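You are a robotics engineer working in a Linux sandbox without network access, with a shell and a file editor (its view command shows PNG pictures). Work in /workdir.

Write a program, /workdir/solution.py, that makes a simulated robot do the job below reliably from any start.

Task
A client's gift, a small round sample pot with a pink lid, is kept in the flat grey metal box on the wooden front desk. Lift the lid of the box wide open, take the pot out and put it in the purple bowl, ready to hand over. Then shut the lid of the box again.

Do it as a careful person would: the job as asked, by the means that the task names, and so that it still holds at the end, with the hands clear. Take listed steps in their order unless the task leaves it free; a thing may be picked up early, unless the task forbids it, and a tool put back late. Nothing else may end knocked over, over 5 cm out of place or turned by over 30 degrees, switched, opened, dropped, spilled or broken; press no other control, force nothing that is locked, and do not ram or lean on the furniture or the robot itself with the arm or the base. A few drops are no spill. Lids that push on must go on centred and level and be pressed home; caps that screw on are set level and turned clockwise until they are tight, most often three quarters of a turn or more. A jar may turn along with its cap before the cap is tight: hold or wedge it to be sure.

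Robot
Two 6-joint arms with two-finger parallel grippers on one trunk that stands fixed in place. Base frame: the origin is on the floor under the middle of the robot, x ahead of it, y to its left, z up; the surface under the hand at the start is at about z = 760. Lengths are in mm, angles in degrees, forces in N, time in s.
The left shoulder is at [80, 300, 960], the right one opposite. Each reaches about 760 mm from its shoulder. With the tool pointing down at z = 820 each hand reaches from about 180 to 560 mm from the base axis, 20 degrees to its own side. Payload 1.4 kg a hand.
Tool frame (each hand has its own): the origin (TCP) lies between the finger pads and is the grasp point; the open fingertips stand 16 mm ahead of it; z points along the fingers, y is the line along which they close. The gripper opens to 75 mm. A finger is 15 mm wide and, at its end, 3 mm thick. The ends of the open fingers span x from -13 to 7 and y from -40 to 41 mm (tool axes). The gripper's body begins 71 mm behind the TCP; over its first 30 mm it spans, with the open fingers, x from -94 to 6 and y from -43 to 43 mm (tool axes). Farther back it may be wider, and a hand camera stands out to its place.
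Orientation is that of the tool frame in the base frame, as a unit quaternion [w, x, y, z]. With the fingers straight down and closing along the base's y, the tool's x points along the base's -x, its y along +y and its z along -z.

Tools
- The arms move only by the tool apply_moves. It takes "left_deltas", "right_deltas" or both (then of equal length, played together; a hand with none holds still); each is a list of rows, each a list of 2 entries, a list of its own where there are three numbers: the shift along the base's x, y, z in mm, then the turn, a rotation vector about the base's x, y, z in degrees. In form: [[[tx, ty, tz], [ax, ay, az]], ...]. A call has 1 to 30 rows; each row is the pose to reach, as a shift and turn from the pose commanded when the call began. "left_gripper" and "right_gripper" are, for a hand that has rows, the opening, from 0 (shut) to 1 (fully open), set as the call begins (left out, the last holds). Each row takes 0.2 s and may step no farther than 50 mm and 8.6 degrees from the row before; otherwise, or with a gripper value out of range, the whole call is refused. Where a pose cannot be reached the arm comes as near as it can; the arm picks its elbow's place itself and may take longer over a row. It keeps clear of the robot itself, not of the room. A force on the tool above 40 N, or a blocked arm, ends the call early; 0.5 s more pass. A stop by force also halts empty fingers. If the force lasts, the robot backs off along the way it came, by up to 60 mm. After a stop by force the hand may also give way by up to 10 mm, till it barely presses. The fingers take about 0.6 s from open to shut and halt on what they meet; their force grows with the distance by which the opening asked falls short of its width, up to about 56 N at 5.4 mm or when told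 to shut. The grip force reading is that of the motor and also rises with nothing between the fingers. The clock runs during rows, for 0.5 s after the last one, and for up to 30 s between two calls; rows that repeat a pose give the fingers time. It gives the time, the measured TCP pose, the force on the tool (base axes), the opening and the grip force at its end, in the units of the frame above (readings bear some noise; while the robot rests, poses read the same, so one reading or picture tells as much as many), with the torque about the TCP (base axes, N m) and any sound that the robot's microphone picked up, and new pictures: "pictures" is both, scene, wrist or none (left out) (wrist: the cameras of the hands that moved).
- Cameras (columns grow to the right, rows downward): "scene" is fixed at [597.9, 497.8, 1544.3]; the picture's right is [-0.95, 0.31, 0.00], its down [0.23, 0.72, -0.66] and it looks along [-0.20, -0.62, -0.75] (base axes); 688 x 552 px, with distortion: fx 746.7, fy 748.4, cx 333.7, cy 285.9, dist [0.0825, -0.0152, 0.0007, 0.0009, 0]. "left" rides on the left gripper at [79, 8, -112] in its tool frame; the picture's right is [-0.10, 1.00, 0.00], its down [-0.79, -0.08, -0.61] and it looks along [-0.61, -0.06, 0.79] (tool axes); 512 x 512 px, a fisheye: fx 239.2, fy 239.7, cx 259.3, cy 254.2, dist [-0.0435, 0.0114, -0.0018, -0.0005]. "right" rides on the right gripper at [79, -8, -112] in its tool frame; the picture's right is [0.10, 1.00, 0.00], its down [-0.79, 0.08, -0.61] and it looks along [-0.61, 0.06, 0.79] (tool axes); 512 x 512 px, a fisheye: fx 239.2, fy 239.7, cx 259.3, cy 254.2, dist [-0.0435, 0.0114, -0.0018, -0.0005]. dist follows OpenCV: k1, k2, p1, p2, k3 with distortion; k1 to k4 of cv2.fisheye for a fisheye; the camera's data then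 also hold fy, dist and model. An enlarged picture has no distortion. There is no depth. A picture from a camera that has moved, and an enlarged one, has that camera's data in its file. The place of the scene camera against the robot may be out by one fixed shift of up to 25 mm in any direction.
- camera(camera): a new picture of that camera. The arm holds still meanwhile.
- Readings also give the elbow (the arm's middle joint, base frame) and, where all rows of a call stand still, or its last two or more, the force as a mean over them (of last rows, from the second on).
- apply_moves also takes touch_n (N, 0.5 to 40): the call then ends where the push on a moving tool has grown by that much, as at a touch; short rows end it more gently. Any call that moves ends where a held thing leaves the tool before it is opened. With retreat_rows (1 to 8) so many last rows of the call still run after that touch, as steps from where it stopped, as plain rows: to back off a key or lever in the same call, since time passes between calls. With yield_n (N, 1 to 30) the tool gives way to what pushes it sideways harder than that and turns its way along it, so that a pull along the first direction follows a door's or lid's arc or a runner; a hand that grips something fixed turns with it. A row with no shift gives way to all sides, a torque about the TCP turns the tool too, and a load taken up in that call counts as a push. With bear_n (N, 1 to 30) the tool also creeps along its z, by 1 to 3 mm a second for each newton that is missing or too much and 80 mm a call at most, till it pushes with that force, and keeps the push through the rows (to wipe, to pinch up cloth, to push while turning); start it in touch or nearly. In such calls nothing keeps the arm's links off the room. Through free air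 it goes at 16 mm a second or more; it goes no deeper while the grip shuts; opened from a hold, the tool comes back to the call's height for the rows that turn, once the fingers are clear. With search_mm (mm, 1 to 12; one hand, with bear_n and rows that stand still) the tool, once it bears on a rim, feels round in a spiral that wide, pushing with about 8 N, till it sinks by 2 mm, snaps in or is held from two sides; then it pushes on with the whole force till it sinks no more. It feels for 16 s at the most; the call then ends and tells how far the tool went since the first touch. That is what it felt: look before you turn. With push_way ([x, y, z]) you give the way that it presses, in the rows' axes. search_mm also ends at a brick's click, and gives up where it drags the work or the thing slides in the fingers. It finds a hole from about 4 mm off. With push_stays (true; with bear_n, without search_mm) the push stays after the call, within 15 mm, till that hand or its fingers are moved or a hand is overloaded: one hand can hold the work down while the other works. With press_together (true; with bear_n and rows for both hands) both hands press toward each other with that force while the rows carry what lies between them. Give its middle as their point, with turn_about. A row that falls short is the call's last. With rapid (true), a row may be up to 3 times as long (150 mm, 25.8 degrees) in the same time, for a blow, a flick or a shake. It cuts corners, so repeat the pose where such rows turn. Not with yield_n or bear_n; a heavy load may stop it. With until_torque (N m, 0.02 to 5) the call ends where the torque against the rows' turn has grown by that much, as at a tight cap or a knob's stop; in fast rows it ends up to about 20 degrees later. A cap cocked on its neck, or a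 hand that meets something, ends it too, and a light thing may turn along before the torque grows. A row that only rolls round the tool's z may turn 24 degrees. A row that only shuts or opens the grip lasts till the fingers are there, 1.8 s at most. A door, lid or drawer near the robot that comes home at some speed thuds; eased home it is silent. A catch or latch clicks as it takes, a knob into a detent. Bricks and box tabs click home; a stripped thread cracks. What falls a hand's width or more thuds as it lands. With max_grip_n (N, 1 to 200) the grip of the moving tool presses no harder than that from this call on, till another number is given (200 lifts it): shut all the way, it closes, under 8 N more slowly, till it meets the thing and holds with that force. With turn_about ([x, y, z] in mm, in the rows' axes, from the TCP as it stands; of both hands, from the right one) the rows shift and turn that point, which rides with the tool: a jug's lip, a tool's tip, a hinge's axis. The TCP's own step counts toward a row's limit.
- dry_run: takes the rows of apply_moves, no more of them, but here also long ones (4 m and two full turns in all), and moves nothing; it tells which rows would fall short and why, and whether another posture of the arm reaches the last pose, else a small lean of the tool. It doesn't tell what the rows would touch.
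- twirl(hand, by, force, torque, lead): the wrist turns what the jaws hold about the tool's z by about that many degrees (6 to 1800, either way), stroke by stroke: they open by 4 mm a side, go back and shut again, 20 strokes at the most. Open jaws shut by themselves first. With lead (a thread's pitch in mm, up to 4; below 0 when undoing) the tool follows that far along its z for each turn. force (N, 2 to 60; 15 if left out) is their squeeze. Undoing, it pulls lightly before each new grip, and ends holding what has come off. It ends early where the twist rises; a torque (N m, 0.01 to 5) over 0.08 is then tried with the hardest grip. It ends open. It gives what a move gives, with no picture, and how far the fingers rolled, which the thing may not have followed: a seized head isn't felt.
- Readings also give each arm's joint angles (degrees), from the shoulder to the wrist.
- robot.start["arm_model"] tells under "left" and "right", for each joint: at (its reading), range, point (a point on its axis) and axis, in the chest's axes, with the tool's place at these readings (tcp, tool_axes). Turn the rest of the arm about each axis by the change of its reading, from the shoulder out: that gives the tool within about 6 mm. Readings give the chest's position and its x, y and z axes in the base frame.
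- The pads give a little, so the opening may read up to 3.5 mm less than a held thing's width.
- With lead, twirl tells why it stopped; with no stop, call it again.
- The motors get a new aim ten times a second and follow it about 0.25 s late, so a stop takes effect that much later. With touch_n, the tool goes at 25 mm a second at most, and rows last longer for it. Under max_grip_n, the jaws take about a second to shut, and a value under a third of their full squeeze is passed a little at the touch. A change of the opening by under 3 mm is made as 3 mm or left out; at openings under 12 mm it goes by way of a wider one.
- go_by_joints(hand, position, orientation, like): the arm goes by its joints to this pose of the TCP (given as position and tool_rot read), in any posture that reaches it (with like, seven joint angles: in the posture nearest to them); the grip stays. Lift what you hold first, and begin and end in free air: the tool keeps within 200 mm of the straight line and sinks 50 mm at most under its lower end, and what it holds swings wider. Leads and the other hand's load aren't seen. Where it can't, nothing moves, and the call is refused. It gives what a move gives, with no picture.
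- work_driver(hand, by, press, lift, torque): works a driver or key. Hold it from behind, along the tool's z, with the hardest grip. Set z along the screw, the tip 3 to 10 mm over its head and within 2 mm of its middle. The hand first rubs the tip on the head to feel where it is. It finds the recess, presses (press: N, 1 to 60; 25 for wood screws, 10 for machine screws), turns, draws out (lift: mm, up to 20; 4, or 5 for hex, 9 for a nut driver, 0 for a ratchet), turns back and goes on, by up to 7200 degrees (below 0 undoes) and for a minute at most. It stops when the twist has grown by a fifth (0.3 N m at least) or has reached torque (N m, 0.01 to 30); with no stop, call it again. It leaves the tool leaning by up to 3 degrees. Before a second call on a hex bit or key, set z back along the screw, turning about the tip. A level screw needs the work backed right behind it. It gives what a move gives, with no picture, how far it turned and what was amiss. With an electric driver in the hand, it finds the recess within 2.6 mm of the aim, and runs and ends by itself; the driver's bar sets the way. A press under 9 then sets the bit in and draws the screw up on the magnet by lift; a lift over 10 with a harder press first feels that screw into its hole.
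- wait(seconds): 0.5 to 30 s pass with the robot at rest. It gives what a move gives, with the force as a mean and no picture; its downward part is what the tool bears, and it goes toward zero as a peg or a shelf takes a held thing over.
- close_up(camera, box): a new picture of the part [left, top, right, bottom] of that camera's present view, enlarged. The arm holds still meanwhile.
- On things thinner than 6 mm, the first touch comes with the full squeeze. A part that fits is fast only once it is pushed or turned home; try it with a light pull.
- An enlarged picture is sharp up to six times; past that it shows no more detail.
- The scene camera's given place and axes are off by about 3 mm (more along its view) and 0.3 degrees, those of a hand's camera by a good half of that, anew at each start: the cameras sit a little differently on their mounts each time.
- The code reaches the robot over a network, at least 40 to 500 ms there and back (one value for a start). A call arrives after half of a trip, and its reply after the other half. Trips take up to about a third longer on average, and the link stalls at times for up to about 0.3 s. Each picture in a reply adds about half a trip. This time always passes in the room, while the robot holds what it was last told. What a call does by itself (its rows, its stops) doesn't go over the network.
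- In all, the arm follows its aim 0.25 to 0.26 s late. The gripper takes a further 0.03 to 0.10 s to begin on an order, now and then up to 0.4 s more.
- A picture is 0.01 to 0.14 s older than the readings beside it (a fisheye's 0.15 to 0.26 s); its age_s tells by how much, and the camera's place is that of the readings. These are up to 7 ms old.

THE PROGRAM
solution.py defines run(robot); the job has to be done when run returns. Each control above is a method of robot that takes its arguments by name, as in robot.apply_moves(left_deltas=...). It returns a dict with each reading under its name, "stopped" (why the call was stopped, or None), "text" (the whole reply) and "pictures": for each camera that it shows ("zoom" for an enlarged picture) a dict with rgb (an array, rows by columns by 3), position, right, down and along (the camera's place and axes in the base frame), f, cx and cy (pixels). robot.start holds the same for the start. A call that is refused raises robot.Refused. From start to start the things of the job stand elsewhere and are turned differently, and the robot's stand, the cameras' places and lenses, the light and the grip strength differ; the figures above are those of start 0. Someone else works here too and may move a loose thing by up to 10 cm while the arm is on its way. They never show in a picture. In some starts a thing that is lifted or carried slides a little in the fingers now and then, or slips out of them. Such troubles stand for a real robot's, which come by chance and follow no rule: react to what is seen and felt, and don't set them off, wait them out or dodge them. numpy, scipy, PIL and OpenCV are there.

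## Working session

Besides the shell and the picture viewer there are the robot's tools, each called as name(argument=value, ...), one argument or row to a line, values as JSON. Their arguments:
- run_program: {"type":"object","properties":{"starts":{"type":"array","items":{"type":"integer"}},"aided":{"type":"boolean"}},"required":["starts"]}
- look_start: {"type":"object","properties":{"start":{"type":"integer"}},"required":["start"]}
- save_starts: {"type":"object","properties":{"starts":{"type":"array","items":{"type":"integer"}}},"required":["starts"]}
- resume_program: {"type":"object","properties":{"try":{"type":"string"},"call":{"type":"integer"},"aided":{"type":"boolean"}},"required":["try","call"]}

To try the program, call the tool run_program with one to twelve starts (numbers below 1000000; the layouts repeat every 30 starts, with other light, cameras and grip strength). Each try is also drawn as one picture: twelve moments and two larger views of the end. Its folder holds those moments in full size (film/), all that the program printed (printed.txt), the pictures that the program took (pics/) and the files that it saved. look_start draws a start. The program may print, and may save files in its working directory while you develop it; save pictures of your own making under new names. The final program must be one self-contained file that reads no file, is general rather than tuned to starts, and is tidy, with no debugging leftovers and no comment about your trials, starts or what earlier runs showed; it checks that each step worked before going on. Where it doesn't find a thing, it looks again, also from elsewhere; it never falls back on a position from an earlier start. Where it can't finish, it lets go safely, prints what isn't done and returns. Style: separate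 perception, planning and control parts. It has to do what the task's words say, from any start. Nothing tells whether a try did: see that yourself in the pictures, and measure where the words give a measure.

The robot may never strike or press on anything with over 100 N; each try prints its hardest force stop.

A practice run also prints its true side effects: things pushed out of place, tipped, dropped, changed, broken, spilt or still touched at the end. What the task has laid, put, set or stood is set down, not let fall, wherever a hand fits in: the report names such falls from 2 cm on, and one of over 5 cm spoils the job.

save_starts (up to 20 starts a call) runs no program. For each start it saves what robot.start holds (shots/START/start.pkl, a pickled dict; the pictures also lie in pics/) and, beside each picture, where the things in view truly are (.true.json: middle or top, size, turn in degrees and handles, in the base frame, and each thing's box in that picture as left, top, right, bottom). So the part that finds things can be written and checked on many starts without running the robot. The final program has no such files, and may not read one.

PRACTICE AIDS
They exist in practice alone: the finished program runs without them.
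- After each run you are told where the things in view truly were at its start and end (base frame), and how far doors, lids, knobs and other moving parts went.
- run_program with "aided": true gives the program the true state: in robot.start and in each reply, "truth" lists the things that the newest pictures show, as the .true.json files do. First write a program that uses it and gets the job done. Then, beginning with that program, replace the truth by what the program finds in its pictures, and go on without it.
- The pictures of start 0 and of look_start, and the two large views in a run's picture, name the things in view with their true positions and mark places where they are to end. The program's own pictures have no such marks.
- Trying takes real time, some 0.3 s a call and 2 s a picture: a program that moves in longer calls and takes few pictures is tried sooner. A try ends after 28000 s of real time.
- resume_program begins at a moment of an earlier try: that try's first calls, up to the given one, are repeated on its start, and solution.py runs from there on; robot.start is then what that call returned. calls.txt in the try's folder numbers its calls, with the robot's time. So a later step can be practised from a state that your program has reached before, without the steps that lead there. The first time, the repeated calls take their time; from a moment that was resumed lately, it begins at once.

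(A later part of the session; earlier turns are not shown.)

```bash
cd /workdir && ls src dev && wc -l src/* && cat dev/wrap.py && cat dev/mk.sh && cat dev/sum.sh
```

```text
dev:
a.png
ba.npy
ba.py
bench.pkl
bench.py
bench_make.py
e1.py
e10.py
e11.py
e12.py
e13.py
e14.py
e15.py
e16.py
e17.py
e18.py
e2.py
e3.py
e4.py
e5.py
e6.py
e7.py
e8.py
e9.py
env.py
err.pkl
fit_err.py
fitbox.py
fr.py
grid.py
kin.py
lib0.py
lib1.py
lib2.py
m1.png
m2.png
mk.sh
mont.py
out.txt
ov.py
potfit.py
prof.py
q.py
reach.py
rp.py
search2.py
search3.py
show.py
stiff.py
sum.sh
t1.py
tab.py
tr.py
vA.py
vB.py
vC.py
wrap.py

src:
00_head.py
10_geometry.py
15_kinematics.py
20_view.py
25_edges.py
30_box.py
35_things.py
40_survey.py
50_plans.py
60_arm.py
70_job.py
   31 src/00_head.py
   88 src/10_geometry.py
   50 src/15_kinematics.py
   83 src/20_view.py
  172 src/25_edges.py
  119 src/30_box.py
  114 src/35_things.py
  100 src/40_survey.py
  154 src/50_plans.py
  139 src/60_arm.py
  442 src/70_job.py
 1492 total


# ---- dev logging ----
import pickle,time,traceback
np.set_printoptions(precision=1,suppress=True,linewidth=200)
LOG=[];NOTES=[];G={}
OUT=open('dev.txt','w')
def say(*a):print(*a,file=OUT);OUT.flush()
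class Spy:
    def __init__(s,robot):s.r=robot;s.start=robot.start;s.last=robot.start;s.Refused=robot.Refused;s.n=0;s.tag=''
    def __getattr__(s,k):
        f=getattr(s.r,k)
        def g(**a):
            o=f(**a);s.n+=1
            s.last=dict(s.last,**o);s.last.pop('heard',None)
            if 'heard' in o:s.last['heard']=o['heard'];say('   HEARD',s.n,o['heard'])
            s.last['call']=(s.n,k,{x:y for x,y in a.items() if 'deltas' not in x});s.last['tag']=s.tag
            j=G.get('job')
            if j:s.last['est']={'left':(j.left.pose.p,j.left.pose.R),'right':(j.right.pose.p,j.right.pose.R),'box':(j.box.p,j.box.R),'angle':j.angle}
            LOG.append(s.last)
            if o.get('stopped'):say('   STOP',s.n,o['stopped'][:70])
            return o
        return g
def truth(name):
    for x in G['robot'].last.get('truth',[]):
        if x['name']==name:return x
def off():
    t=truth('cash box lid')
    return G['job'].box(HINGE)-t['pivot'] if t else np.zeros(3)
def state():
    t=truth('cash box lid');p=truth('sample pot of cream');b=truth('mask bowl');j=G['job'];r=G['robot']
    return 't=%.0f'%r.last['clock']+(' lid %s piv %s off %s'%(t['now'],t['pivot'],off()) if t else '')+(' pot %s tilt %s'%(p['centre'],p['tilt']) if p else '')+(' bowl %s'%b['centre'] if b else '')+' gaps %s %s'%(j.left.gap,j.right.gap)
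def wrap_method(name):
    f=getattr(Job,name)
    def g(self,*a,**k):
        G['job']=self;r=G['robot'];old=r.tag;r.tag=name
        try:o=f(self,*a,**k)
        except Exception as e:say('%4d %s FAILED %r'%(r.n,name,e),state());raise
        finally:r.tag=old
        say('%4d %s'%(r.n,name),state());return o
    setattr(Job,name,g)
for _n in 'find_box brace_box pinch_tab release_catch prop_lid swing swing_open pick place lay_lid_down press_lid shut_lid withdraw find_pot'.split():
    if hasattr(Job,_n):wrap_method(_n)
_learn=Survey.learn
def learn(self,slopes,step,left):
    C=self.spread(slopes);say('%4d   look'%G['robot'].n,step,'maha %.1f'%np.sqrt(step@np.linalg.solve(C,step)),'share %.2f'%G.get('share',0));_learn(self,slopes,step,left)
Survey.learn=learn
_match=match
def match(*a,**k):
    m=_match(*a,**k);G['share']=m.share;return m
def wrap_thing(fn,name,dz):
    f=globals()[fn]
    def g(*a,**k):
        t0=time.process_time();o=f(*a,**k);t=truth(name);P=o[0] if isinstance(o,tuple) else o
        say('%4d   %s'%(G['robot'].n,fn),None if P is None else (P.p-off()-t['centre']+[0,0,dz] if t else P.p),'' if P is None else P.R[:,2]*10,'share %.2f cpu %.1f'%(G.get('share',0),time.process_time()-t0));return o
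    globals()[fn]=g
for _a in (('fit_pot','sample pot of cream',0),('follow_pot','sample pot of cream',0),('find_bowl','mask bowl',28),('follow_bowl','mask bowl',28)):
    if _a[0] in globals():wrap_thing(*_a)
_bear=Job.bear_down
def bear(self,seat,down):
    o=_bear(self,seat,down);I=self.box.inverse();say('       bear',down,I(self.right.pose(NAIL))[1:],'left',I(self.left.pose(PINCH)),self.left.gap);return o
Job.bear_down=bear
_run=run
def run(robot):
    G['robot']=robot=Spy(robot)
    try:_run(robot)
    except Exception:
        say(traceback.format_exc()[-700:]);print('EXC')
    finally:pickle.dump(LOG,open('log.pkl','wb'))
#!/bin/bash
# dev/mk.sh [extra]: sources + logging (+ an experiment) -> solution.py;  dev/mk.sh final: sources only
cd /workdir
if [ "$1" = final ]; then cat src/[0-9]*.py > solution.py; else cat src/[0-9]*.py ${1:+dev/$1.py} dev/wrap.py > solution.py; fi
python3 -m py_compile solution.py && echo ok
#!/bin/bash
# dev/sum.sh RUN [grep -v pattern]
for d in /workdir/runs/$1_*; do echo "== $d"; grep -v "${2:-   look\|  bear }" $d/dev.txt | sed 's/ bowl \[[^]]*\]//; s/\.0\([],]\)/\1/g' | cut -c1-${3:-150}; done
```

```bash
cd /workdir && cat src/00_head* src/10_geometry* src/15_kinematics* src/20_view*
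```

```text
"""Open the cash box, put the sample pot from it into the purple bowl, and shut the box.

Lengths are in mm, angles in degrees, forces in N.
"""
from collections import namedtuple
from contextlib import suppress

import cv2
import numpy as np
from scipy.ndimage import shift as shift_image
from scipy.spatial import ConvexHull, QhullError
from scipy.spatial.transform import Rotation

DESK_Z = 760.0
UP = np.array([0.0, 0.0, 1.0])

FULL_GAP = 75.0
FINGERTIP = np.array([0.0, 0.0, 16.0])
# The gripper in the tool frame. A finger is given as cross-sections: z, x from, x to, thickness.
FINGER_SECTIONS = ((16, -6, 6, 3), (-14, -32, 7, 8), (-32, -49, 7, 14), (-53, -94, 8, 24), (-66, -94, 8, 26))
FINGER_PARTS = [np.array([[x, y, z] for z, near, far, thick in pair for x in (near, far) for y in (0, thick)], float)
                for pair in zip(FINGER_SECTIONS, FINGER_SECTIONS[1:])]
GRIPPER_BODY = np.array([[x, y, z] for x in (-94, 8) for y in (-48, 48) for z in (-64, -100)], float)
CAMERA_BODY = np.array([[x, y, z] for x in (70, 102) for y in (-21, 21) for z in (-104, -134)], float)
WRIST = np.array([[x, y, z] for x in (-80, -10) for y in (-35, 35) for z in (-100, -215)], float)


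class Trouble(Exception):
    """A step didn't turn out as it should."""


# ----------------------------------------------------------------------------
# Geometry
# ----------------------------------------------------------------------------

def unit(v):
    v = np.asarray(v, float)
    return v / np.maximum(np.linalg.norm(v, axis=-1, keepdims=True), 1e-12)


def limited(v, limit):
    """The vector, shortened so that no part of it exceeds the limit."""
    return v * min(1.0, limit / max(np.abs(v).max(), 1e-9))


def turn(rotvec):
    """Rotation matrix of a rotation vector in degrees."""
    return Rotation.from_rotvec(rotvec, degrees=True).as_matrix()


def rotvec_of(R):
    return Rotation.from_matrix(R).as_rotvec(degrees=True)


class Pose:
    """A rigid placement; `a * b` chains two, `a(points)` maps points."""

    def __init__(self, p=(0, 0, 0), R=None):
        self.p = np.array(p, float)
        self.R = np.eye(3) if R is None else np.array(R, float)

    def __call__(self, points):
        return np.asarray(points, float) @ self.R.T + self.p

    def __mul__(self, other):
        return Pose(self(other.p), self.R @ other.R)

    def inverse(self):
        return Pose(-self.R.T @ self.p, self.R.T)

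    def shifted(self, shift):
        return Pose(self.p + shift, self.R)

    def moved(self, step):
        """Shifted by step[:3] and turned about its own origin by step[3:]."""
        return Pose(self.p + step[:3], turn(step[3:]) @ self.R)

    def step_to(self, other):
        return np.r_[other.p - self.p, rotvec_of(other.R @ self.R.T)]


def tool_axes(pitch, yaw=0.0, roll=0.0):
    """Fingers down, then swung forward by pitch, headed by yaw and rolled about themselves."""
    return turn([0, 0, yaw]) @ turn([0, -pitch, 0]) @ np.diag([-1.0, 1.0, -1.0]) @ turn([0, 0, roll])


def tool_pose(point, axes, tool_point=(0, 0, 0)):
    """The pose of the tool that puts `tool_point` (tool frame) at `point`."""
    return Pose(np.asarray(point, float) - axes @ np.asarray(tool_point, float), axes)


def lever(arm):
    """Takes a small step (shift, turn) of a body at one point to its step at a point `arm` from there."""
    matrix = np.eye(6)
    matrix[:3, 3:] = np.radians(np.cross(np.eye(3), arm)).T
    return matrix


def surprise(step, spread):
    """The size of a step in standard deviations."""
    return np.sqrt(step @ np.linalg.solve(spread, step))


def circle(centre, u, v, radius, count):
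    a = np.linspace(0, 2 * np.pi, count, endpoint=False)[:, None]
    return np.asarray(centre, float) + radius * (np.cos(a) * np.asarray(u) + np.sin(a) * np.asarray(v))


def resample(line, spacing):
    """Evenly spaced points and tangents along a polyline."""
    line = np.asarray(line, float)
    reach = np.r_[0, np.cumsum(np.linalg.norm(np.diff(line, axis=0), axis=1))]
    count = max(1, int(round(reach[-1] / spacing)))
    at = (np.arange(count) + 0.5) * reach[-1] / count
    piece = np.clip(np.searchsorted(reach, at) - 1, 0, len(line) - 2)
    tangents = unit(line[piece + 1] - line[piece])
    return line[piece] + tangents * (at - reach[piece])[:, None], tangents


class Chain:
    """The kinematics of one arm; joints are its six moving ones, in degrees."""

    def __init__(self, start, hand):
        model = start["arm_model"][hand]
        chest = Pose(start["chest position"], np.array(start["chest axes"], float).T)
        self.used = [i for i, axis in enumerate(model["axis"]) if np.linalg.norm(axis) > 0.5]
        self.home = np.array(model["at"], float)[self.used]
        self.low, self.high = np.array(model["range"], float)[self.used].T
        self.points = chest(np.array(model["point"], float)[self.used])
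        self.axes = unit(np.array(model["axis"], float)[self.used] @ chest.R.T)
        tool_axes = Rotation.from_matrix(np.array(model["tool_axes"], float).T).as_matrix()
        self.tool = chest * Pose(model["tcp"], tool_axes)

    def place(self, joints):
        """The tool's pose and its Jacobian (mm and degrees for each degree of a joint)."""
        carried, points, axes = Pose(), [], []
        turns = turn(self.axes * (joints - self.home)[:, None])
        for point, axis, R in zip(self.points, self.axes, turns):
            points.append(carried(point))
            axes.append(carried.R @ axis)
            carried = carried * Pose(point - R @ point, R)
        tool = carried * self.tool
        return tool, np.vstack([np.radians(np.cross(axes, tool.p - np.array(points))).T, np.transpose(axes)])

    def pose(self, joints):
        return self.place(joints)[0]

    def solve(self, pose, near, offsets=0.0):
        """Readings near the given ones at which the tool comes closest to the pose, and the miss in mm.

        The joints truly stand `offsets` from their readings."""
        found = self._descend(pose, np.array(near, float), offsets)
        if found[1] > 1.0:
            fresh = np.r_[near[0], 50, 70, 0, 90, near[5]]
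            return min(found, self._descend(pose, fresh, offsets), key=lambda x: x[1])
        return found

    def _descend(self, pose, joints, offsets):
        weights = np.array([1, 1, 1, 3, 3, 3.0])
        for _ in range(40):
            tool, jacobian = self.place(joints + offsets)
            miss, slopes = weights * tool.step_to(pose), weights[:, None] * jacobian
            pull = slopes.T @ miss
            slopes = slopes * ~(((joints <= self.low) & (pull < 0)) | ((joints >= self.high) & (pull > 0)))
            step = np.linalg.solve(slopes.T @ slopes + 0.02 * np.eye(6), slopes.T @ miss)
            joints = np.clip(joints + limited(step, 15.0), self.low, self.high)
            if np.abs(step).max() < 0.005:
                break
        return joints, float(np.linalg.norm(miss))
# ----------------------------------------------------------------------------
# Perception: pictures
# ----------------------------------------------------------------------------

def sample(image, uv):
    """Bilinear look-up of an image at an array of pixel positions."""
    flat = np.asarray(uv, np.float32).reshape(-1, 2)
    width = 1024
    padded = np.zeros((-(-len(flat) // width) * width, 2), np.float32)
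    padded[:len(flat)] = flat
    values = cv2.remap(image, padded.reshape(-1, width, 2), None, cv2.INTER_LINEAR,
                       borderMode=cv2.BORDER_REPLICATE)
    return values.reshape((-1,) + image.shape[2:])[:len(flat)].reshape(np.shape(uv)[:-1] + image.shape[2:])


class View:
    """One picture of a hand camera, with its lens and its place on the tool."""

    def __init__(self, picture, tool, gap, mount_error=0.0, shrink=1):
        self.rgb = cv2.resize(np.asarray(picture["rgb"]), None, fx=1 / shrink, fy=1 / shrink,
                              interpolation=cv2.INTER_AREA)
        self.focal = np.array([picture["f"], picture.get("fy", picture["f"])], float) / shrink
        self.centre = (np.array([picture["cx"], picture["cy"]], float) + 0.5) / shrink - 0.5
        self.fisheye = np.array(picture["dist"], float) if picture.get("model") == "fisheye" else None
        self.bleed = 0.0 if self.fisheye is None else 0.7     # pixels by which the desk bleeds into the box
        axes = np.array([picture["right"], picture["down"], picture["along"]], float).T
        camera = Pose(picture["position"], Rotation.from_matrix(axes).as_matrix())
        self.mount = (tool.inverse() * camera).shifted(mount_error)
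        self.gap = gap
        log = np.log(cv2.GaussianBlur(self.rgb.astype(np.float32), (0, 0), 0.6) + 6.0)
        self.light = log.mean(axis=2)
        self.red = cv2.GaussianBlur(log[..., 0] - log[..., 1], (0, 0), 0.6)
        self.yellow = cv2.GaussianBlur(log[..., 1] - log[..., 2], (0, 0), 0.6)
        self.colour = cv2.merge([self.light, 2.0 * self.red, 1.5 * self.yellow])
        self.free = self._free_mask()
        self._blurred = {}

    def blurred(self, scale):
        if scale not in self._blurred:
            self._blurred[scale] = cv2.GaussianBlur(self.colour, (0, 0), 0.6 * scale)
        return self._blurred[scale]

    def _bend(self, angle):
        k, s = self.fisheye, angle * angle
        return angle * (1 + s * (k[0] + s * (k[1] + s * (k[2] + s * k[3]))))

    def project(self, points):
        """Pixels of points given in the camera's frame."""
        points = np.asarray(points, float)
        if self.fisheye is None:
            return points[..., :2] / np.maximum(points[..., 2:], 1e-3) * self.focal + self.centre
        off = np.maximum(np.linalg.norm(points[..., :2], axis=-1, keepdims=True), 1e-9)
        angle = np.minimum(np.arctan2(off, points[..., 2:]), 1.5)
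        return points[..., :2] / off * self._bend(angle) * self.focal + self.centre

    def solid_mask(self, corners):
        """Pixels covered by the convex hull of points given in the camera's frame."""
        share = np.linspace(0, 1, 8)[:, None, None, None]
        dense = (corners[:, None] * share + corners[None] * (1 - share)).reshape(-1, 3)
        mask = np.zeros(self.light.shape, np.uint8)
        pixels = np.clip(np.round(self.project(dense)), -9000, 9000).astype(np.int32)
        cv2.fillConvexPoly(mask, cv2.convexHull(pixels), 1)
        return mask > 0

    def _free_mask(self):
        """Pixels that show the room rather than the gripper or the rim of the lens."""
        height, width = self.light.shape
        free = np.zeros((height, width), np.uint8)
        free[3:-3, 3:-3] = 1
        if self.fisheye is not None:
            rows, columns = np.mgrid[:height, :width]
            free[np.hypot(columns - self.centre[0], rows - self.centre[1]) > 0.48 * width] = 0
        to_camera = self.mount.inverse()
        for side in (-1, 1):
            for part in FINGER_PARTS:
                free[self.solid_mask(to_camera((part + [0, self.gap / 2, 0]) * [1, side, 1]))] = 0
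        free[self.solid_mask(to_camera(GRIPPER_BODY))] = 0
        return cv2.erode(free, np.ones((5, 5), np.uint8)).astype(np.float32)

    def shows(self, uv):
        return sample(self.free, uv) > 0.5
```

```bash
cd /workdir && cat src/70_job*
```

```text
# ----------------------------------------------------------------------------
# Control: the job
# ----------------------------------------------------------------------------

PARKED = {"left": Pose([380, 330, 1000], tool_axes(0)), "right": Pose([380, -300, 1000], tool_axes(10, 20))}
OVERVIEWS = (Pose([345, 170, 985], tool_axes(35)), Pose([400, 110, 1040], tool_axes(20)),
             Pose([360, 30, 1020], tool_axes(32, 10)), Pose([360, 280, 1020], tool_axes(32, -15)))
FRONT_VIEW = tool_pose([-160, 60, 200], tool_axes(35))           # these in the box frame
ABOVE_BOX = tool_pose([-80, 120, 260], tool_axes(25))
SIDE_VIEW = tool_pose([-60, -200, 190], tool_axes(25, 25))
INSIDE_VIEWS = ((tool_pose([-10, 20, 170], tool_axes(20)), 50), (tool_pose([20, 0, 170], tool_axes(5)), 20),
                (tool_pose([10, -50, 180], tool_axes(15, -15)), 35))          # with the height to search at
DESK_VIEWS = (tool_pose([-60, -220, 190], tool_axes(15, 20)), tool_pose([-110, -90, 190], tool_axes(15, 40)),
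              tool_pose([20, -280, 190], tool_axes(22, 10)), tool_pose([-70, -380, 190], tool_axes(10, 0)))
BOWL_VIEWS = (tool_pose([25, 0, 150], tool_axes(15)), tool_pose([0, 0, 130], tool_axes(22, 20)))  # from the bowl
CARRY_Z, CLEAR_Z = DESK_Z + 110.0, DESK_Z + 150.0
POT_GRIP, LID_GRIP, FULL_GRIP = 15, 10, 200


class Job:
    """The steps of the job; each raises Trouble where a check fails, and may then be begun again."""

    def __init__(self, robot):
        self.survey = Survey({hand: Chain(robot.start, hand) for hand in PARKED})
        self.left, self.right = (Arm(robot, hand, self.survey) for hand in PARKED)
        self.mishaps = (Trouble, robot.Refused, QhullError, np.linalg.LinAlgError)
        self.angle = None        # of the lid, if known
        self.bowl = None
        self.held = None         # the pot in the right tool frame, while it is held
        self.origin = None       # the right hand's pose where it last took the pot

    @property
    def box(self):
        return self.survey.box

    # Looking for the box

    def sight(self, arm, unsure=0.0):
        """Looks at the box, to learn where it and the hand truly are."""
        view = arm.look()
        angle = self.survey.sight_box(arm.hand, arm.joints, view, self.angle, unsure)
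        if angle is None:
            raise Trouble("the box doesn't show where it was")
        self.angle = angle
        return view

    def close_in(self, arm, pose, tolerance, **options):
        """Goes to a pose in the box frame, till a look from there bears it out."""
        for _ in range(4):
            arm.settle(self.box * pose, tolerance, tries=3, **options)
            before = self.box.inverse()(arm.pose.p)
            self.sight(arm)
            if np.linalg.norm(self.box.inverse()(arm.pose.p) - before) < 3 * tolerance:
                return
        raise Trouble("the looks at the box don't agree")

    def find_box(self):
        """Finds the box, shut or open: where it was last seen, or else anywhere on the desk."""
        arm = self.left
        if self.angle is not None:
            arm.move([self.box * FRONT_VIEW], gap=FULL_GAP)
            with suppress(Trouble):
                self.sight(arm)
                return
        self.survey.begin(self.box)
        arm.move([PARKED["left"]], gap=FULL_GAP)
        for overview in OVERVIEWS:
            arm.move([overview])
            view = arm.look()
            found = {angle: search_desk(view, arm.pose * view.mount, angle) for angle in (0.0, WIDE_OPEN)}
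            self.angle = max(found, key=lambda angle: found[angle][1].merit)
            box, fit = found[self.angle]
            if fit.share > 0.64:
                self.survey.begin(box)
                with suppress(Trouble):
                    self.close_in(arm, FRONT_VIEW, 4)
                    return
        self.angle = None
        raise Trouble("the box isn't to be seen")

    # Opening the lid

    def open_lid(self):
        self.find_box()
        if self.angle == 0:
            seat = self.brace_box()
            self.pinch_tab()
            self.release_catch(seat)
            self.prop_lid()
            self.swing_open()

    def bear_down(self, seat, down):
        """The right fingertip presses into the seam and down on the box; gives the inward force."""
        inward = 3.0 + 0.35 * down
        self.right.move([seat] * 2, force=self.box.R @ [0, inward, -down], at=NAIL, pace=8, free=False)
        return inward

    def brace_box(self):
        """Seats the right fingertip on the ledge under the lid, to hold the light box down; gives its pose."""
        arm = self.right
        arm.move([PARKED["right"], self.box * side_pose(-40, 95)], gap=0, max_grip_n=FULL_GRIP)
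        self.close_in(arm, side_pose(-28, 45), 3)
        self.close_in(arm, side_pose(-12, 14), 1.5)
        arm.settle(self.box * side_pose(-3, 8), 1.5)
        arm.move([self.box * side_pose(1, 8)] * 2, force=self.box.R @ [0, 3, 0], at=NAIL, pace=8, free=False)
        wall = arm.rest()
        for down in (3, 6):
            self.bear_down(wall, down)
        if abs(self.box.inverse()(arm.pose(NAIL))[2] - SEAT[2]) > 6:
            raise Trouble("the fingertip missed the ledge")
        return arm.rest()

    def pinch_tab(self):
        arm, pinch = self.left, pinch_pose(0)
        arm.move([self.box * pinch.shifted([-35, 0, 72])], gap=52, max_grip_n=FULL_GRIP)
        self.close_in(arm, pinch.shifted([-25, 0, -4]), 3)
        self.close_in(arm, pinch.shifted([-12, 0, 0]), 1.5)
        arm.settle(self.box * pinch.shifted([-9, 0, 0]), 1, gap=19)
        for ahead in (-4, 0, 2):
            arm.move([self.box * pinch.shifted([ahead, 0, 0])])
            arm.correct(0.4)
        arm.move([self.box * pinch.shifted([2, 0, 0])] * 3, gap=0)
        if not 5 < arm.gap < 14:
            raise Trouble("the fingers missed the lid's tab")

    def release_catch(self, seat):
        """Pulls the tab up, and bears down on the box, harder and harder till the catch lets go."""
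        left, right = self.left, self.right
        pinched = left.rest()
        for pull in range(4, 30, 2):
            inward = self.bear_down(seat, max(6, pull - 2))
            left.move([pinched] * 2, force=self.box.R @ [-0.3 * pull, 3 - inward, pull], at=PINCH, pace=8, free=False)
            right.take(left.reply)
            box_rise = right.pose(NAIL)[2] - seat(NAIL)[2]
            if left.gap < 3 or not -12 < box_rise < 4:
                raise Trouble("a hand lost its hold at the catch")
            if left.pose(PINCH)[2] - pinched(PINCH)[2] > 12:
                return self.bear_down(seat, 5)
        raise Trouble("the catch doesn't let go")

    def prop_lid(self):
        """Lifts the lid a little, and lays it on the right finger, so that the left can take a deeper hold."""
        left, right = self.left, self.right
        for angle in (12, 18, 24):
            left.move([self.box * pinch_pose(angle)], force=self.box.R @ lid_load(angle), pace=12)
            left.correct()
        if left.gap < 3:
            raise Trouble("the tab slipped out of the fingers")
        right.move([self.box * side_pose(*way) for way in ((-2, 3), (-4, 19), (11, 13))], pace=12)
        right.settle(self.box * side_pose(23, 3), 2, tries=3, pace=12)
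        right.move([self.box * side_pose(23, 5)], force=[0, 1, 2.5])
        left.move([left.pose] * 3, gap=40, force=self.box.R @ lid_load(24) / 2)
        right.settle(self.box * side_pose(23, 9), 2, tries=3, force=[0, 2, 3.5])
        left.back_off(25, gap=FULL_GAP)
        right.settle(self.box * side_pose(23, 9), 2, tries=3, force=[0, 2, 3.5])
        self.angle = 22
        self.survey.doubt_box(2, 0.7)
        self.sight(left, unsure=12)
        if self.angle < 14:
            raise Trouble("the lid doesn't lie on the finger")

    def swing(self, angles, resting_gap=None):
        """Takes the lid, which the left hand holds or bears, through these angles."""
        for angle in angles:
            if self.left.move([self.box * straddle_pose(angle, resting_gap=resting_gap)],
                              force=self.box.R @ lid_load(angle), pace=12):
                self.left.correct()
            if self.left.gap < 3:
                raise Trouble("the lid slipped out of the fingers")
            self.angle = angle

    def swing_open(self):
        left, right = self.left, self.right
        left.settle(self.box * straddle_pose(self.angle, depth=-5), 3, tries=3, pace=10)
        left.settle(self.box * straddle_pose(self.angle), 2, tries=3, pace=10)
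        left.move([self.box * straddle_pose(self.angle + 1)] * 2, gap=38)
        left.move([self.box * straddle_pose(self.angle + 2)] * 6, gap=0, max_grip_n=LID_GRIP,
                  force=self.box.R @ lid_load(self.angle))
        self.swing((32, 40))
        right.move([self.box * side_pose(23, 9), self.box * side_pose(-24, 48), self.box * SIDE_VIEW])
        self.swing((48, 56, 64, 72, 80, 88, 96, 103))
        left.move([left.pose] * 3, gap=30)
        left.back_off(70)
        self.angle = WIDE_OPEN
        self.survey.doubt_box(3, 1)
        left.move([self.box * ABOVE_BOX, self.box * FRONT_VIEW], gap=FULL_GAP)
        self.sight(left)

    # Looking for the pot and the bowl

    def spot_pot(self, arm, view, region):
        """The pot, if it shows in a region; each likely spot gets a closer look."""
        camera = arm.pose * view.mount
        for top in pot_spots(view, camera, region):
            zoom = arm.zoom(view, top, 45)
            pot = fit_pot(zoom, arm.pose * zoom.mount, top, region)
            if pot is not None:
                return pot
        return None

    def pot_in_box(self):
        arm, pot = self.left, None
        corners = self.box([[-BOX_DEPTH, -BOX_WIDTH, 0], [BOX_DEPTH, BOX_WIDTH, 0]])
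        for vantage, height in INSIDE_VIEWS:
            arm.move([self.box * vantage])
            pot = self.spot_pot(arm, self.sight(arm), Region(corners, height, 95, False))
            if pot is not None:
                break
        arm.move([self.box * ABOVE_BOX, PARKED["left"]])
        return pot

    def pot_on_desk(self):
        arm = self.right
        corners = [[self.box.p[0] - 230, -520, 0], self.box([BOX_DEPTH + 120, BOX_WIDTH, 0])]
        for vantage in DESK_VIEWS:
            arm.move([self.box * vantage])
            pot = self.spot_pot(arm, arm.look(), Region(corners, 18, 32, False))
            if pot is not None:
                return pot
        return None

    def pot_is_in_bowl(self):
        arm = self.right
        for vantage in BOWL_VIEWS:
            arm.move([Pose(self.bowl.p, turn([0, 0, arm.heading(self.bowl.p)])) * vantage], gap=FULL_GAP)
            view = self.find_bowl()
            pot = self.spot_pot(arm, view, Region(self.bowl([[-30, -30, 0], [30, 30, 0]]), 22, 45, True))
            if pot is not None and in_bowl(self.bowl, pot.p):
                return True
        return False

    def find_bowl(self):
        """Finds the bowl from where the right hand is, or else from elsewhere; gives the picture."""
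        arm = self.right
        for vantage in (None,) + DESK_VIEWS:
            if vantage is not None:
                arm.move([self.box * vantage])
            view = arm.look()
            bowl = fit_bowl(view, arm.pose * view.mount)
            if bowl is not None:
                self.bowl = bowl
                return view
        raise Trouble("the bowl isn't to be seen")

    # Moving the pot

    def move_pot(self):
        if self.held is None:
            if self.origin is not None and self.pot_is_in_bowl():
                return
            self.right.move([PARKED["right"]])
            self.open_lid()
            pot = self.pot_in_box() or self.pot_on_desk()
            if pot is None:
                raise Trouble("the pot isn't to be seen")
            self.pick(pot)
        self.place()
        if not self.pot_is_in_bowl():
            raise Trouble("the pot doesn't show in the bowl")

    def aim_at(self, pot):
        """The right hand's pose to take the pot."""
        obstacles = np.vstack([box_points(self.box, pot), bowl_points(self.bowl)])
        grasp = plan_grasp(pot, obstacles, self.right.heading(pot.p), self.right.strain)
        if grasp is None:
            raise Trouble("the hand can't get at the pot")
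        return grasp

    def follow(self, pot, leeway):
        """Where the right camera now sees the pot, or None."""
        arm = self.right
        zoom = arm.zoom(arm.look(), pot.p, 45)
        return follow_pot(zoom, arm.pose * zoom.mount, pot, leeway)

    def pick(self, pot):
        """Takes the pot with the right hand, without touching what it stands on."""
        arm = self.right
        arm.move([self.box * SIDE_VIEW], gap=REACH_GAP)
        self.sight(arm)
        self.find_bowl()
        grasp = self.aim_at(pot)
        hover = grasp.shifted(75 * way_out(grasp, ground_normal(pot)))
        arm.move([over(hover, CLEAR_Z), hover])
        if in_box(self.box, pot.p):
            self.sight(arm)
        pot = self.follow(pot, 6.0)
        if pot is None:
            raise Trouble("the pot isn't where it was")
        grasp, normal = self.aim_at(pot), ground_normal(pot)
        way = way_out(grasp, normal)
        arm.move([grasp.shifted(50 * way)], pace=12)
        for distance in (32, 15):
            arm.creep(grasp.shifted(distance * way), normal)
            seen = self.follow(pot, 3.0) or pot
            grasp, pot = grasp.shifted(seen.p - pot.p), seen
        if np.linalg.norm(arm.creep(grasp, normal)) > 5:
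            raise Trouble("the fingers don't get round the pot")
        arm.grip(0, max_grip_n=POT_GRIP)
        if not 25 < arm.gap < 35:
            raise Trouble("the fingers missed the pot")
        self.held, self.origin = arm.pose.inverse() * pot, arm.pose
        self.held.p[1] = 0
        self.carry(self.origin.shifted(25 * way), pace=8)

    def carry(self, pose, pace):
        """Takes the hand with the pot to a pose."""
        for _ in range(3):
            arrived = self.right.move([pose], pace=pace)
            self.check_grip()
            if arrived:
                return

    def check_grip(self):
        if self.right.gap < 12:
            self.held = None
            raise Trouble("the pot slipped out of the fingers")

    def place(self):
        """Carries the pot over the bowl, till a look from there bears out where that is, and sets it in."""
        arm = self.right
        self.carry(over(arm.pose, CARRY_Z), pace=15)
        for _ in range(5):
            bowl, spot = self.bowl, self.bowl([0, 0, BOWL_FLOOR + 1])
            release = plan_release(self.held, spot, bowl_points(bowl), arm.heading(spot), arm.strain)
            if release is None:
                raise Trouble("the hand can't get into the bowl")
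            self.carry(over(release, CARRY_Z), pace=25)
            self.find_bowl()
            if np.linalg.norm(self.bowl.p - bowl.p) < 10:
                return self.set_down(release.shifted(self.bowl.p - bowl.p))
        raise Trouble("the looks at the bowl don't agree")

    def set_down(self, release):
        """Lowers the pot to a pose of the hand, lets go, and lifts the hand away."""
        arm = self.right
        self.carry(over(release, CARRY_Z), pace=25)
        self.carry(release.shifted(25 * UP), pace=15)
        miss = arm.creep(release, UP)
        self.check_grip()
        if np.linalg.norm(miss) > 15:
            raise Trouble("the pot doesn't get down to its place")
        arm.grip(RELEASE_GAP)
        self.held = None
        arm.move([arm.pose.shifted(30 * UP), over(release, CARRY_Z)], pace=15)

    def put_back(self):
        """Sets a pot that is still in the hand down where it was taken from."""
        if self.held is not None:
            self.carry(over(self.right.pose, CARRY_Z), pace=15)
            self.set_down(self.origin)

    # Shutting the lid

    def shut_lid(self):
        arm = self.left
        self.right.move([over(self.right.pose, CLEAR_Z), PARKED["right"]])
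        self.find_box()
        arm.clicked = False
        if self.angle == WIDE_OPEN:
            self.swing_shut()
            self.lay_lid_down()
        self.press_lid()
        arm.move([self.box * FRONT_VIEW], gap=FULL_GAP)
        self.sight(arm)
        arm.move([PARKED["left"]])

    def swing_shut(self):
        arm = self.left
        arm.move([self.box * ABOVE_BOX], gap=36)
        self.close_in(arm, straddle_pose(WIDE_OPEN, depth=-55), 3)
        arm.settle(self.box * straddle_pose(WIDE_OPEN, depth=-15), 2, tries=3)
        arm.settle(self.box * straddle_pose(WIDE_OPEN, depth=20), 2, tries=3, pace=12)
        arm.move([self.box * straddle_pose(WIDE_OPEN, depth=20)] * 6, gap=0, max_grip_n=LID_GRIP)
        self.swing((97, 88, 80, 72, 64, 56))
        arm.move([self.box * straddle_pose(52, resting_gap=40)] * 3, gap=40, force=self.box.R @ lid_load(52))
        self.swing((46, 38, 30, 23, 16, 10), resting_gap=40)

    def lay_lid_down(self):
        """Draws the lower finger out from under the lid's edge, lowering the lid by its tab."""
        arm, load = self.left, self.box.R @ lid_load(4)
        arm.settle(self.box * straddle_pose(4, 14, 40), 1.5, force=load, pace=8)
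        arm.settle(self.box * straddle_pose(4, 3, 40), 1.5, tries=3, force=load, pace=5)
        arm.move([self.box * straddle_pose(4, 3, 40).shifted([0, 0, -12])], force=load / 2, pace=4)
        arm.move([self.box * straddle_pose(4, -25, 40).shifted([0, 0, -12])], pace=10)
        self.angle = 0
        self.survey.doubt_box(3, 1)
        self.sight(arm)

    def press_lid(self):
        """Presses the lid home on its catch."""
        arm = self.left
        arm.move([self.box * pinch_pose(0).shifted([-35, 0, 72]), self.box * press_pose(115)], gap=0,
                 max_grip_n=FULL_GRIP)
        arm.settle(self.box * press_pose(95), 2, tries=3)
        arm.move([self.box * press_pose(LID_TOP + 2)] * 2, force=[0, 0, -3], pace=8, free=False)
        touch = arm.rest()
        for push in (8, 14, 20, 26, 32):
            arm.move([touch] * 2, force=[0, 0, -push], pace=8, free=False)
            if arm.clicked:
                break
        arm.move([touch, self.box * press_pose(130)], pace=15)

    # Recovering

    def withdraw(self):
        """Eases off, lets go of anything but the pot, and takes the hands clear."""
        arms = [self.left] + ([self.right] if self.held is None else [])
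        for arm in arms:
            with suppress(*self.mishaps):
                arm.move([arm.rest()] * 4, gap=arm.gap + 20 * (arm.gap > 3), free=False)
        for arm in reversed(arms):
            with suppress(*self.mishaps):
                arm.back_off(45)
            with suppress(*self.mishaps):
                arm.move([over(arm.pose, CLEAR_Z), PARKED[arm.hand]])
        if self.angle != WIDE_OPEN:
            self.angle = None

    def attempt(self, step, tries):
        """Carries out a step, beginning it again after trouble; tells whether it worked."""
        for _ in range(tries):
            try:
                step()
                return True
            except self.mishaps as trouble:
                print(f"Trouble: {trouble}")
                self.withdraw()
        return False


def run(robot):
    job = Job(robot)
    if not job.attempt(job.open_lid, 5):
        print("Not done: the box isn't open, and the pot isn't in the bowl.")
        return
    if not job.attempt(job.move_pot, 6):
        job.attempt(job.put_back, 2)
        print("Not done: the pot isn't in the bowl.")
    if not job.attempt(job.shut_lid, 4):
        print("Not done: the box isn't shut.")
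```

```bash
cd /workdir && cat src/50_plans* src/60_arm*
```

```text
# ----------------------------------------------------------------------------
# Planning: the hands at the lid (poses in the box frame)
# ----------------------------------------------------------------------------

TAB = np.array([-87.5, -10.0, 60.0])        # where the left hand works on the lid's front tab
SEAT = np.array([-60.0, -120.0, 49.5])      # where the right hand bears on the ledge under the lid
PINCH = np.array([0.0, 0.0, 12.5])          # where the pads meet that tab (tool frame)
NAIL = np.array([0.0, 3.0, 16.0])           # the edge of a shut fingertip (tool frame)
LID_FRONT = np.array([[-92, 57], [-92, 64.5], [-83, 53.5], [-80.5, 53.5], [-81, 76.4], [-76, 80], [-70, 82]])
LID_WEIGHT = 3.3                            # borne at the tab


def pinch_pose(angle):
    """The left fingertips above and below the tab of a lid that is open by `angle`."""
    return tool_pose(lid_pose(angle)(TAB), tool_axes(67, 0, 90), PINCH)


def straddle_pose(angle, depth=22.0, resting_gap=None):
    """The left fingers `depth` over the lid's front wall: centred on it, or with it on the lower finger."""
    pitch = np.interp(angle, [0, 20, 45, 60, 105], [67, 68, 72, 72, 58])
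    axes, slant = tool_axes(pitch, 0, 90), np.radians(angle - 90 + pitch)
    across = (LID_FRONT - TAB[[0, 2]]) @ [-np.sin(slant), np.cos(slant)]
    middle = (across.min() + across.max()) / 2 if resting_gap is None else across.min() + resting_gap / 2
    upward = axes[:, 1] * np.sign(axes[2, 1])
    return Pose(lid_pose(angle)(TAB) + middle * upward + (depth - FINGERTIP[2]) * axes[:, 2], axes)


def lid_load(angle):
    """The force that holds the lid at `angle`."""
    return lid_pose(angle).R @ [0, 0, LID_WEIGHT * np.cos(np.radians(angle + 12))]


def side_pose(inward, up):
    """The shut right fingers pointing at the box's right side, their edge so far from its seat."""
    return tool_pose(SEAT + [0, inward, up], tool_axes(42, 90, 90), NAIL)


def press_pose(z):
    """The shut left fingers over the front of the shut lid, their tips at height z."""
    return tool_pose([-62, 0, z], tool_axes(30, 0, 0), FINGERTIP)


# ----------------------------------------------------------------------------
# Planning: the hand at the pot (poses in the base frame)
# ----------------------------------------------------------------------------

POT_GRASP = np.array([0.0, 0.0, 11.0])      # where the pot's axis passes between the pads (tool frame)
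POT = np.vstack([POT_LID, POT_BODY])
REACH_GAP, RELEASE_GAP = 48.0, 43.0
TIP_MARGIN = 10.0                           # of the fingertips over whatever the pot stands on


def in_box(box, point):
    return bool(np.all(np.abs(box.inverse()(point)[:2]) < [BOX_DEPTH, BOX_WIDTH]))


def in_bowl(bowl, point):
    return np.linalg.norm((point - bowl.p)[:2]) < BOWL_RADIUS - 10 and point[2] - bowl.p[2] < BOWL_HEIGHT


def box_points(box, pot):
    """Points on the open box, and on whatever it may hold round the pot."""
    swing = lid_pose(WIDE_OPEN)
    lines = [ring(z, 0.0) for z in (15, 35, SEAM_Z)] + [swing(LID_RIM), swing(SHOULDER)]
    floor = np.mgrid[-80:81:10, -120:121:10, 0:1].reshape(3, -1).T.astype(float)
    walls = np.vstack([resample(line, 4.0)[0] for line in lines] + [swing(floor + [0, 0, LID_TOP])])
    contents = box(floor)
    away = np.linalg.norm(contents[:, :2] - pot.p[:2], axis=1)
    contents[:, 2] = np.minimum(pot.p[2] + 0.5 * (away - 40), DESK_Z + LID_TOP - 5)
    return np.vstack([box(walls), contents[away > 42]])


def bowl_points(bowl):
    return bowl(np.vstack([resample(hoop(z, radius), 4.0)[0] for z, radius in BOWL_PROFILE]))


class Hand:
    """The room that the hand takes up at one opening."""

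    def __init__(self, gap):
        fingers = [(part + [0, gap / 2, 0]) * [1, side, 1] for side in (-1, 1) for part in FINGER_PARTS]
        solids = fingers + [GRIPPER_BODY, CAMERA_BODY, WRIST]
        self.corners = np.vstack(solids)
        self.faces = [ConvexHull(solid).equations for solid in solids]

    def clearance(self, tool, obstacles):
        """About how near the hand comes to the desk and to the points."""
        near = tool.inverse()(obstacles)
        return min(tool(self.corners)[:, 2].min() - DESK_Z + 5,
                   *((near @ faces[:, :3].T + faces[:, 3]).max(axis=1).min() for faces in self.faces))


def over(pose, height):
    """The pose, raised to this height if it is lower."""
    return pose.shifted(max(0.0, height - pose.p[2]) * UP)


def ground_normal(pot):
    """The upward direction of the surface that the pot stands or lies on."""
    axis = pot.R[:, 2]
    return axis * np.sign(axis[2]) if abs(axis[2]) > 0.7 else unit(UP - axis * axis[2])


def way_out(tool, normal):
    """The direction in which the hand comes and goes: up from the ground, and back along its fingers."""
    return unit(normal - tool.R[:, 2])


def cheapest(choices, hand, obstacles, strain):
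    """Of (cost, pose) pairs the pose of least cost, counting tight places and the arm's strain; or None."""
    least, best = np.inf, None
    for cost, pose in sorted(choices, key=lambda choice: choice[0]):
        if cost >= least:
            break
        clearance = hand.clearance(pose, obstacles)
        cost += 3.0 * max(0.0, 10.0 - clearance)
        if clearance > 0 and cost < least:
            cost += strain(pose)
            if cost < least:
                least, best = cost, pose
    return best


def plan_grasp(pot, obstacles, heading, strain):
    """A pose at which the pads close on the round side of the pot, clear of its ground; or None."""
    normal, easy, choices = ground_normal(pot), tool_axes(15, heading), []
    ground = (pot(POT) @ normal).min()
    for closing in circle([0, 0, 0], pot.R[:, 0], pot.R[:, 1], 1.0, 48):
        if abs(closing @ normal) > 0.1:
            continue
        for lean in range(-72, 73, 3):
            along = turn(lean * closing) @ unit(closing * (closing @ normal) - normal)
            axes = np.array([np.cross(closing, along), closing, along]).T
            twist = np.linalg.norm(rotvec_of(axes @ easy.T))
            if twist < 110:
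                pose = tool_pose(pot.p, axes, POT_GRASP)
                lowest = (pose(FINGER_PARTS[0] * [1, 0, 1]) @ normal).min()
                choices.append((0.6 * abs(lean) + 0.4 * twist, pose.shifted((ground + TIP_MARGIN - lowest) * normal)))
    return cheapest(choices, Hand(REACH_GAP), obstacles, strain)


def plan_release(held, spot, obstacles, heading, strain):
    """A pose that sets the pot, which lies at `held` in the tool frame, down on a spot; or None."""
    choices = []
    for pitch in range(-20, 50, 4):
        for swing in range(-45, 46, 15):
            axes = tool_axes(pitch, heading + swing)
            tilt = np.degrees(np.arccos(np.clip((axes @ held.R)[2, 2], -1, 1)))
            drop = (POT @ (axes @ held.R).T)[:, 2].min()
            cost = min(tilt, 40 + abs(tilt - 90), 220 - tilt) + 0.1 * abs(swing)
            choices.append((cost, tool_pose(spot - drop * UP, axes, held.p)))
    return cheapest(choices, Hand(RELEASE_GAP), obstacles, strain)


# ----------------------------------------------------------------------------
# Control: one arm
# ----------------------------------------------------------------------------

class Arm:
    """Moves one hand to true poses, making up for the give and the friction of its joints."""

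    STIFFNESS = np.array([80, 80, 80, 10, 10, 10.0])          # N m for each radian
    FRICTION = np.array([0.15, 0.4, 0.3, 0.3, 0.2, 0.2])      # degrees by which a joint trails

    def __init__(self, robot, hand, survey):
        self.robot, self.hand, self.survey = robot, hand, survey
        self.chain = survey.chains[hand]
        self.take(robot.start)
        self.command = self.read
        self.aim = self.joints
        self.trim = np.zeros(6)
        self.clicked = False
        self.mount_error = mount_error(View(robot.start["pictures"][hand], self.read, self.gap))

    def take(self, reply):
        w, x, y, z = reply[self.hand + "_tool_rot"]
        self.read = Pose(reply[self.hand + "_position"], Rotation.from_quat([x, y, z, w]).as_matrix())
        self.joints, _ = self.chain.solve(self.read, np.array(reply[self.hand + "_joint angles"])[self.chain.used])
        self.gap = reply[self.hand + "_finger_gap"]
        self.reply = reply

    @property
    def pose(self):
        return self.survey.tool(self.hand, self.joints)

    def heading(self, point):
        """The direction in which the arm points when its hand is over this point."""
        x, y, _ = point - self.chain.points[1]
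        return np.degrees(np.arctan2(y, x))

    def strain(self, pose):
        """How ill a pose suits the arm, which moves coarsely with a straight elbow; infinite out of reach."""
        joints, miss = self.survey.joints(self.hand, pose, self.joints)
        if miss > 1.0 or joints[2] < 28 or np.any(joints < self.chain.low + 5) or np.any(joints > self.chain.high - 5):
            return np.inf
        return max(0.0, 48.0 - joints[2])

    def _give(self, joints, force, at):
        """How far the joints yield when the tool pushes with `force` at its point `at`."""
        tool, jacobian = self.chain.place(joints)
        torques = np.degrees(jacobian[:3].T @ force) + jacobian[3:].T @ np.cross(tool.R @ at, force)
        return np.degrees(torques / 1000 / self.STIFFNESS)

    def move(self, poses, force=(0, 0, 0), at=FINGERTIP, free=True, gap=None, pace=35.0, **options):
        """Goes through the poses, `pace` mm a row, pushing with `force`.

        Gives False if it ended early because the grip gave way."""
        commands, before = [], self.joints
        for pose in poses:
            self.aim, _ = self.survey.joints(self.hand, pose, before)
            extra = self._give(self.aim, np.asarray(force, float), np.asarray(at, float))
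            if free:
                extra += self.FRICTION * np.clip((self.aim - before) / 0.2, -1, 1)
            commands.append(self.chain.pose(np.clip(self.aim + self.trim + extra, self.chain.low, self.chain.high)))
            before = self.aim
        if gap is not None:
            options[self.hand + "_gripper"] = float(np.clip(gap / FULL_GAP, 0, 1))
        return self._send(commands, pace, options)

    def _send(self, commands, pace, options):
        rows, last = [], self.command
        for command in commands:
            step = last.step_to(command)
            count = int(max(np.linalg.norm(step[:3]), 5 * np.linalg.norm(step[3:])) / pace) + 1
            rows += [last.moved(step * (i + 1) / count) for i in range(count)]
            last = command
        for first in range(0, len(rows), 30):
            batch = rows[first:first + 30]
            deltas = [self.command.step_to(row).reshape(2, 3).tolist() for row in batch]
            self.take(self.robot.apply_moves(**{self.hand + "_deltas": deltas}, **options))
            self.command = self.read if self.reply["stopped"] or "out of reach" in self.reply["text"] else batch[-1]
            self.clicked |= "click" in str(self.reply.get("heard"))
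            if self.reply["stopped"]:
                if "held thing" in self.reply["stopped"]:
                    return False
                raise Trouble(self.reply["stopped"])
        return True

    def correct(self, share=0.7):
        """Learns from how far the last move fell short."""
        self.trim = limited(self.trim + share * limited(self.aim - self.joints, 1.5), 3.0)

    def settle(self, pose, tolerance, tries=4, **options):
        """Goes to a pose, and closes in till the fingertips are within the tolerance."""
        for _ in range(tries):
            if not self.move([pose], **options):
                return False
            if np.linalg.norm(self.pose(FINGERTIP) - pose(FINGERTIP)) < tolerance:
                return True
            self.correct()
        return False

    def creep(self, pose, normal):
        """Sinks toward a pose in steps that never turn back, so that friction keeps its sense.

        Stops level with the pose, or where the hand is held up; gives what is then missing."""
        lag = self.command.p - self.read.p
        for _ in range(12):
            miss = pose(FINGERTIP) - self.pose(FINGERTIP)
            if miss @ normal > -0.7 or np.linalg.norm(self.command.p - self.read.p - lag) > 12:
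                break
            self._send([self.command.shifted(miss * np.clip(3.0 / np.linalg.norm(miss), 0.55, 1.0))], 6, {})
        return pose(FINGERTIP) - self.pose(FINGERTIP)

    def grip(self, gap, **options):
        """Works the fingers with the arm quite still."""
        self._send([self.command] * 6, 35, {self.hand + "_gripper": gap / FULL_GAP, **options})

    def rest(self):
        """The pose at which the hand has come to rest against something, as a base for pushes of known force."""
        self.trim = np.zeros(6)
        return self.pose

    def back_off(self, distance, **options):
        """Draws the fingers straight back."""
        self.move([self.pose.shifted(-distance * self.pose.R[:, 2])] * 2, pace=15, **options)

    def look(self):
        """A picture from the hand's camera, once the arm is at rest."""
        self.take(self.robot.wait(seconds=0.5))
        picture = self.robot.camera(camera=self.hand)["pictures"][self.hand]
        return View(picture, self.read, self.gap, self.mount_error)

    def zoom(self, view, point, radius):
        """An enlarged picture of what lies within `radius` of a point; the arm must not have moved since `view`."""
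        seen = (self.pose * view.mount).inverse()(point)
        half = max(30.0, view.focal[0] * radius / np.linalg.norm(seen))
        middle = np.clip(view.project(seen), half, np.array(view.light.shape[::-1]) - half)
        box = [int(v) for v in np.r_[middle - half, middle + half]]
        picture = self.robot.close_up(camera=self.hand, box=box)["pictures"]["zoom"]
        return View(picture, self.read, self.gap, self.mount_error, shrink=2)
```

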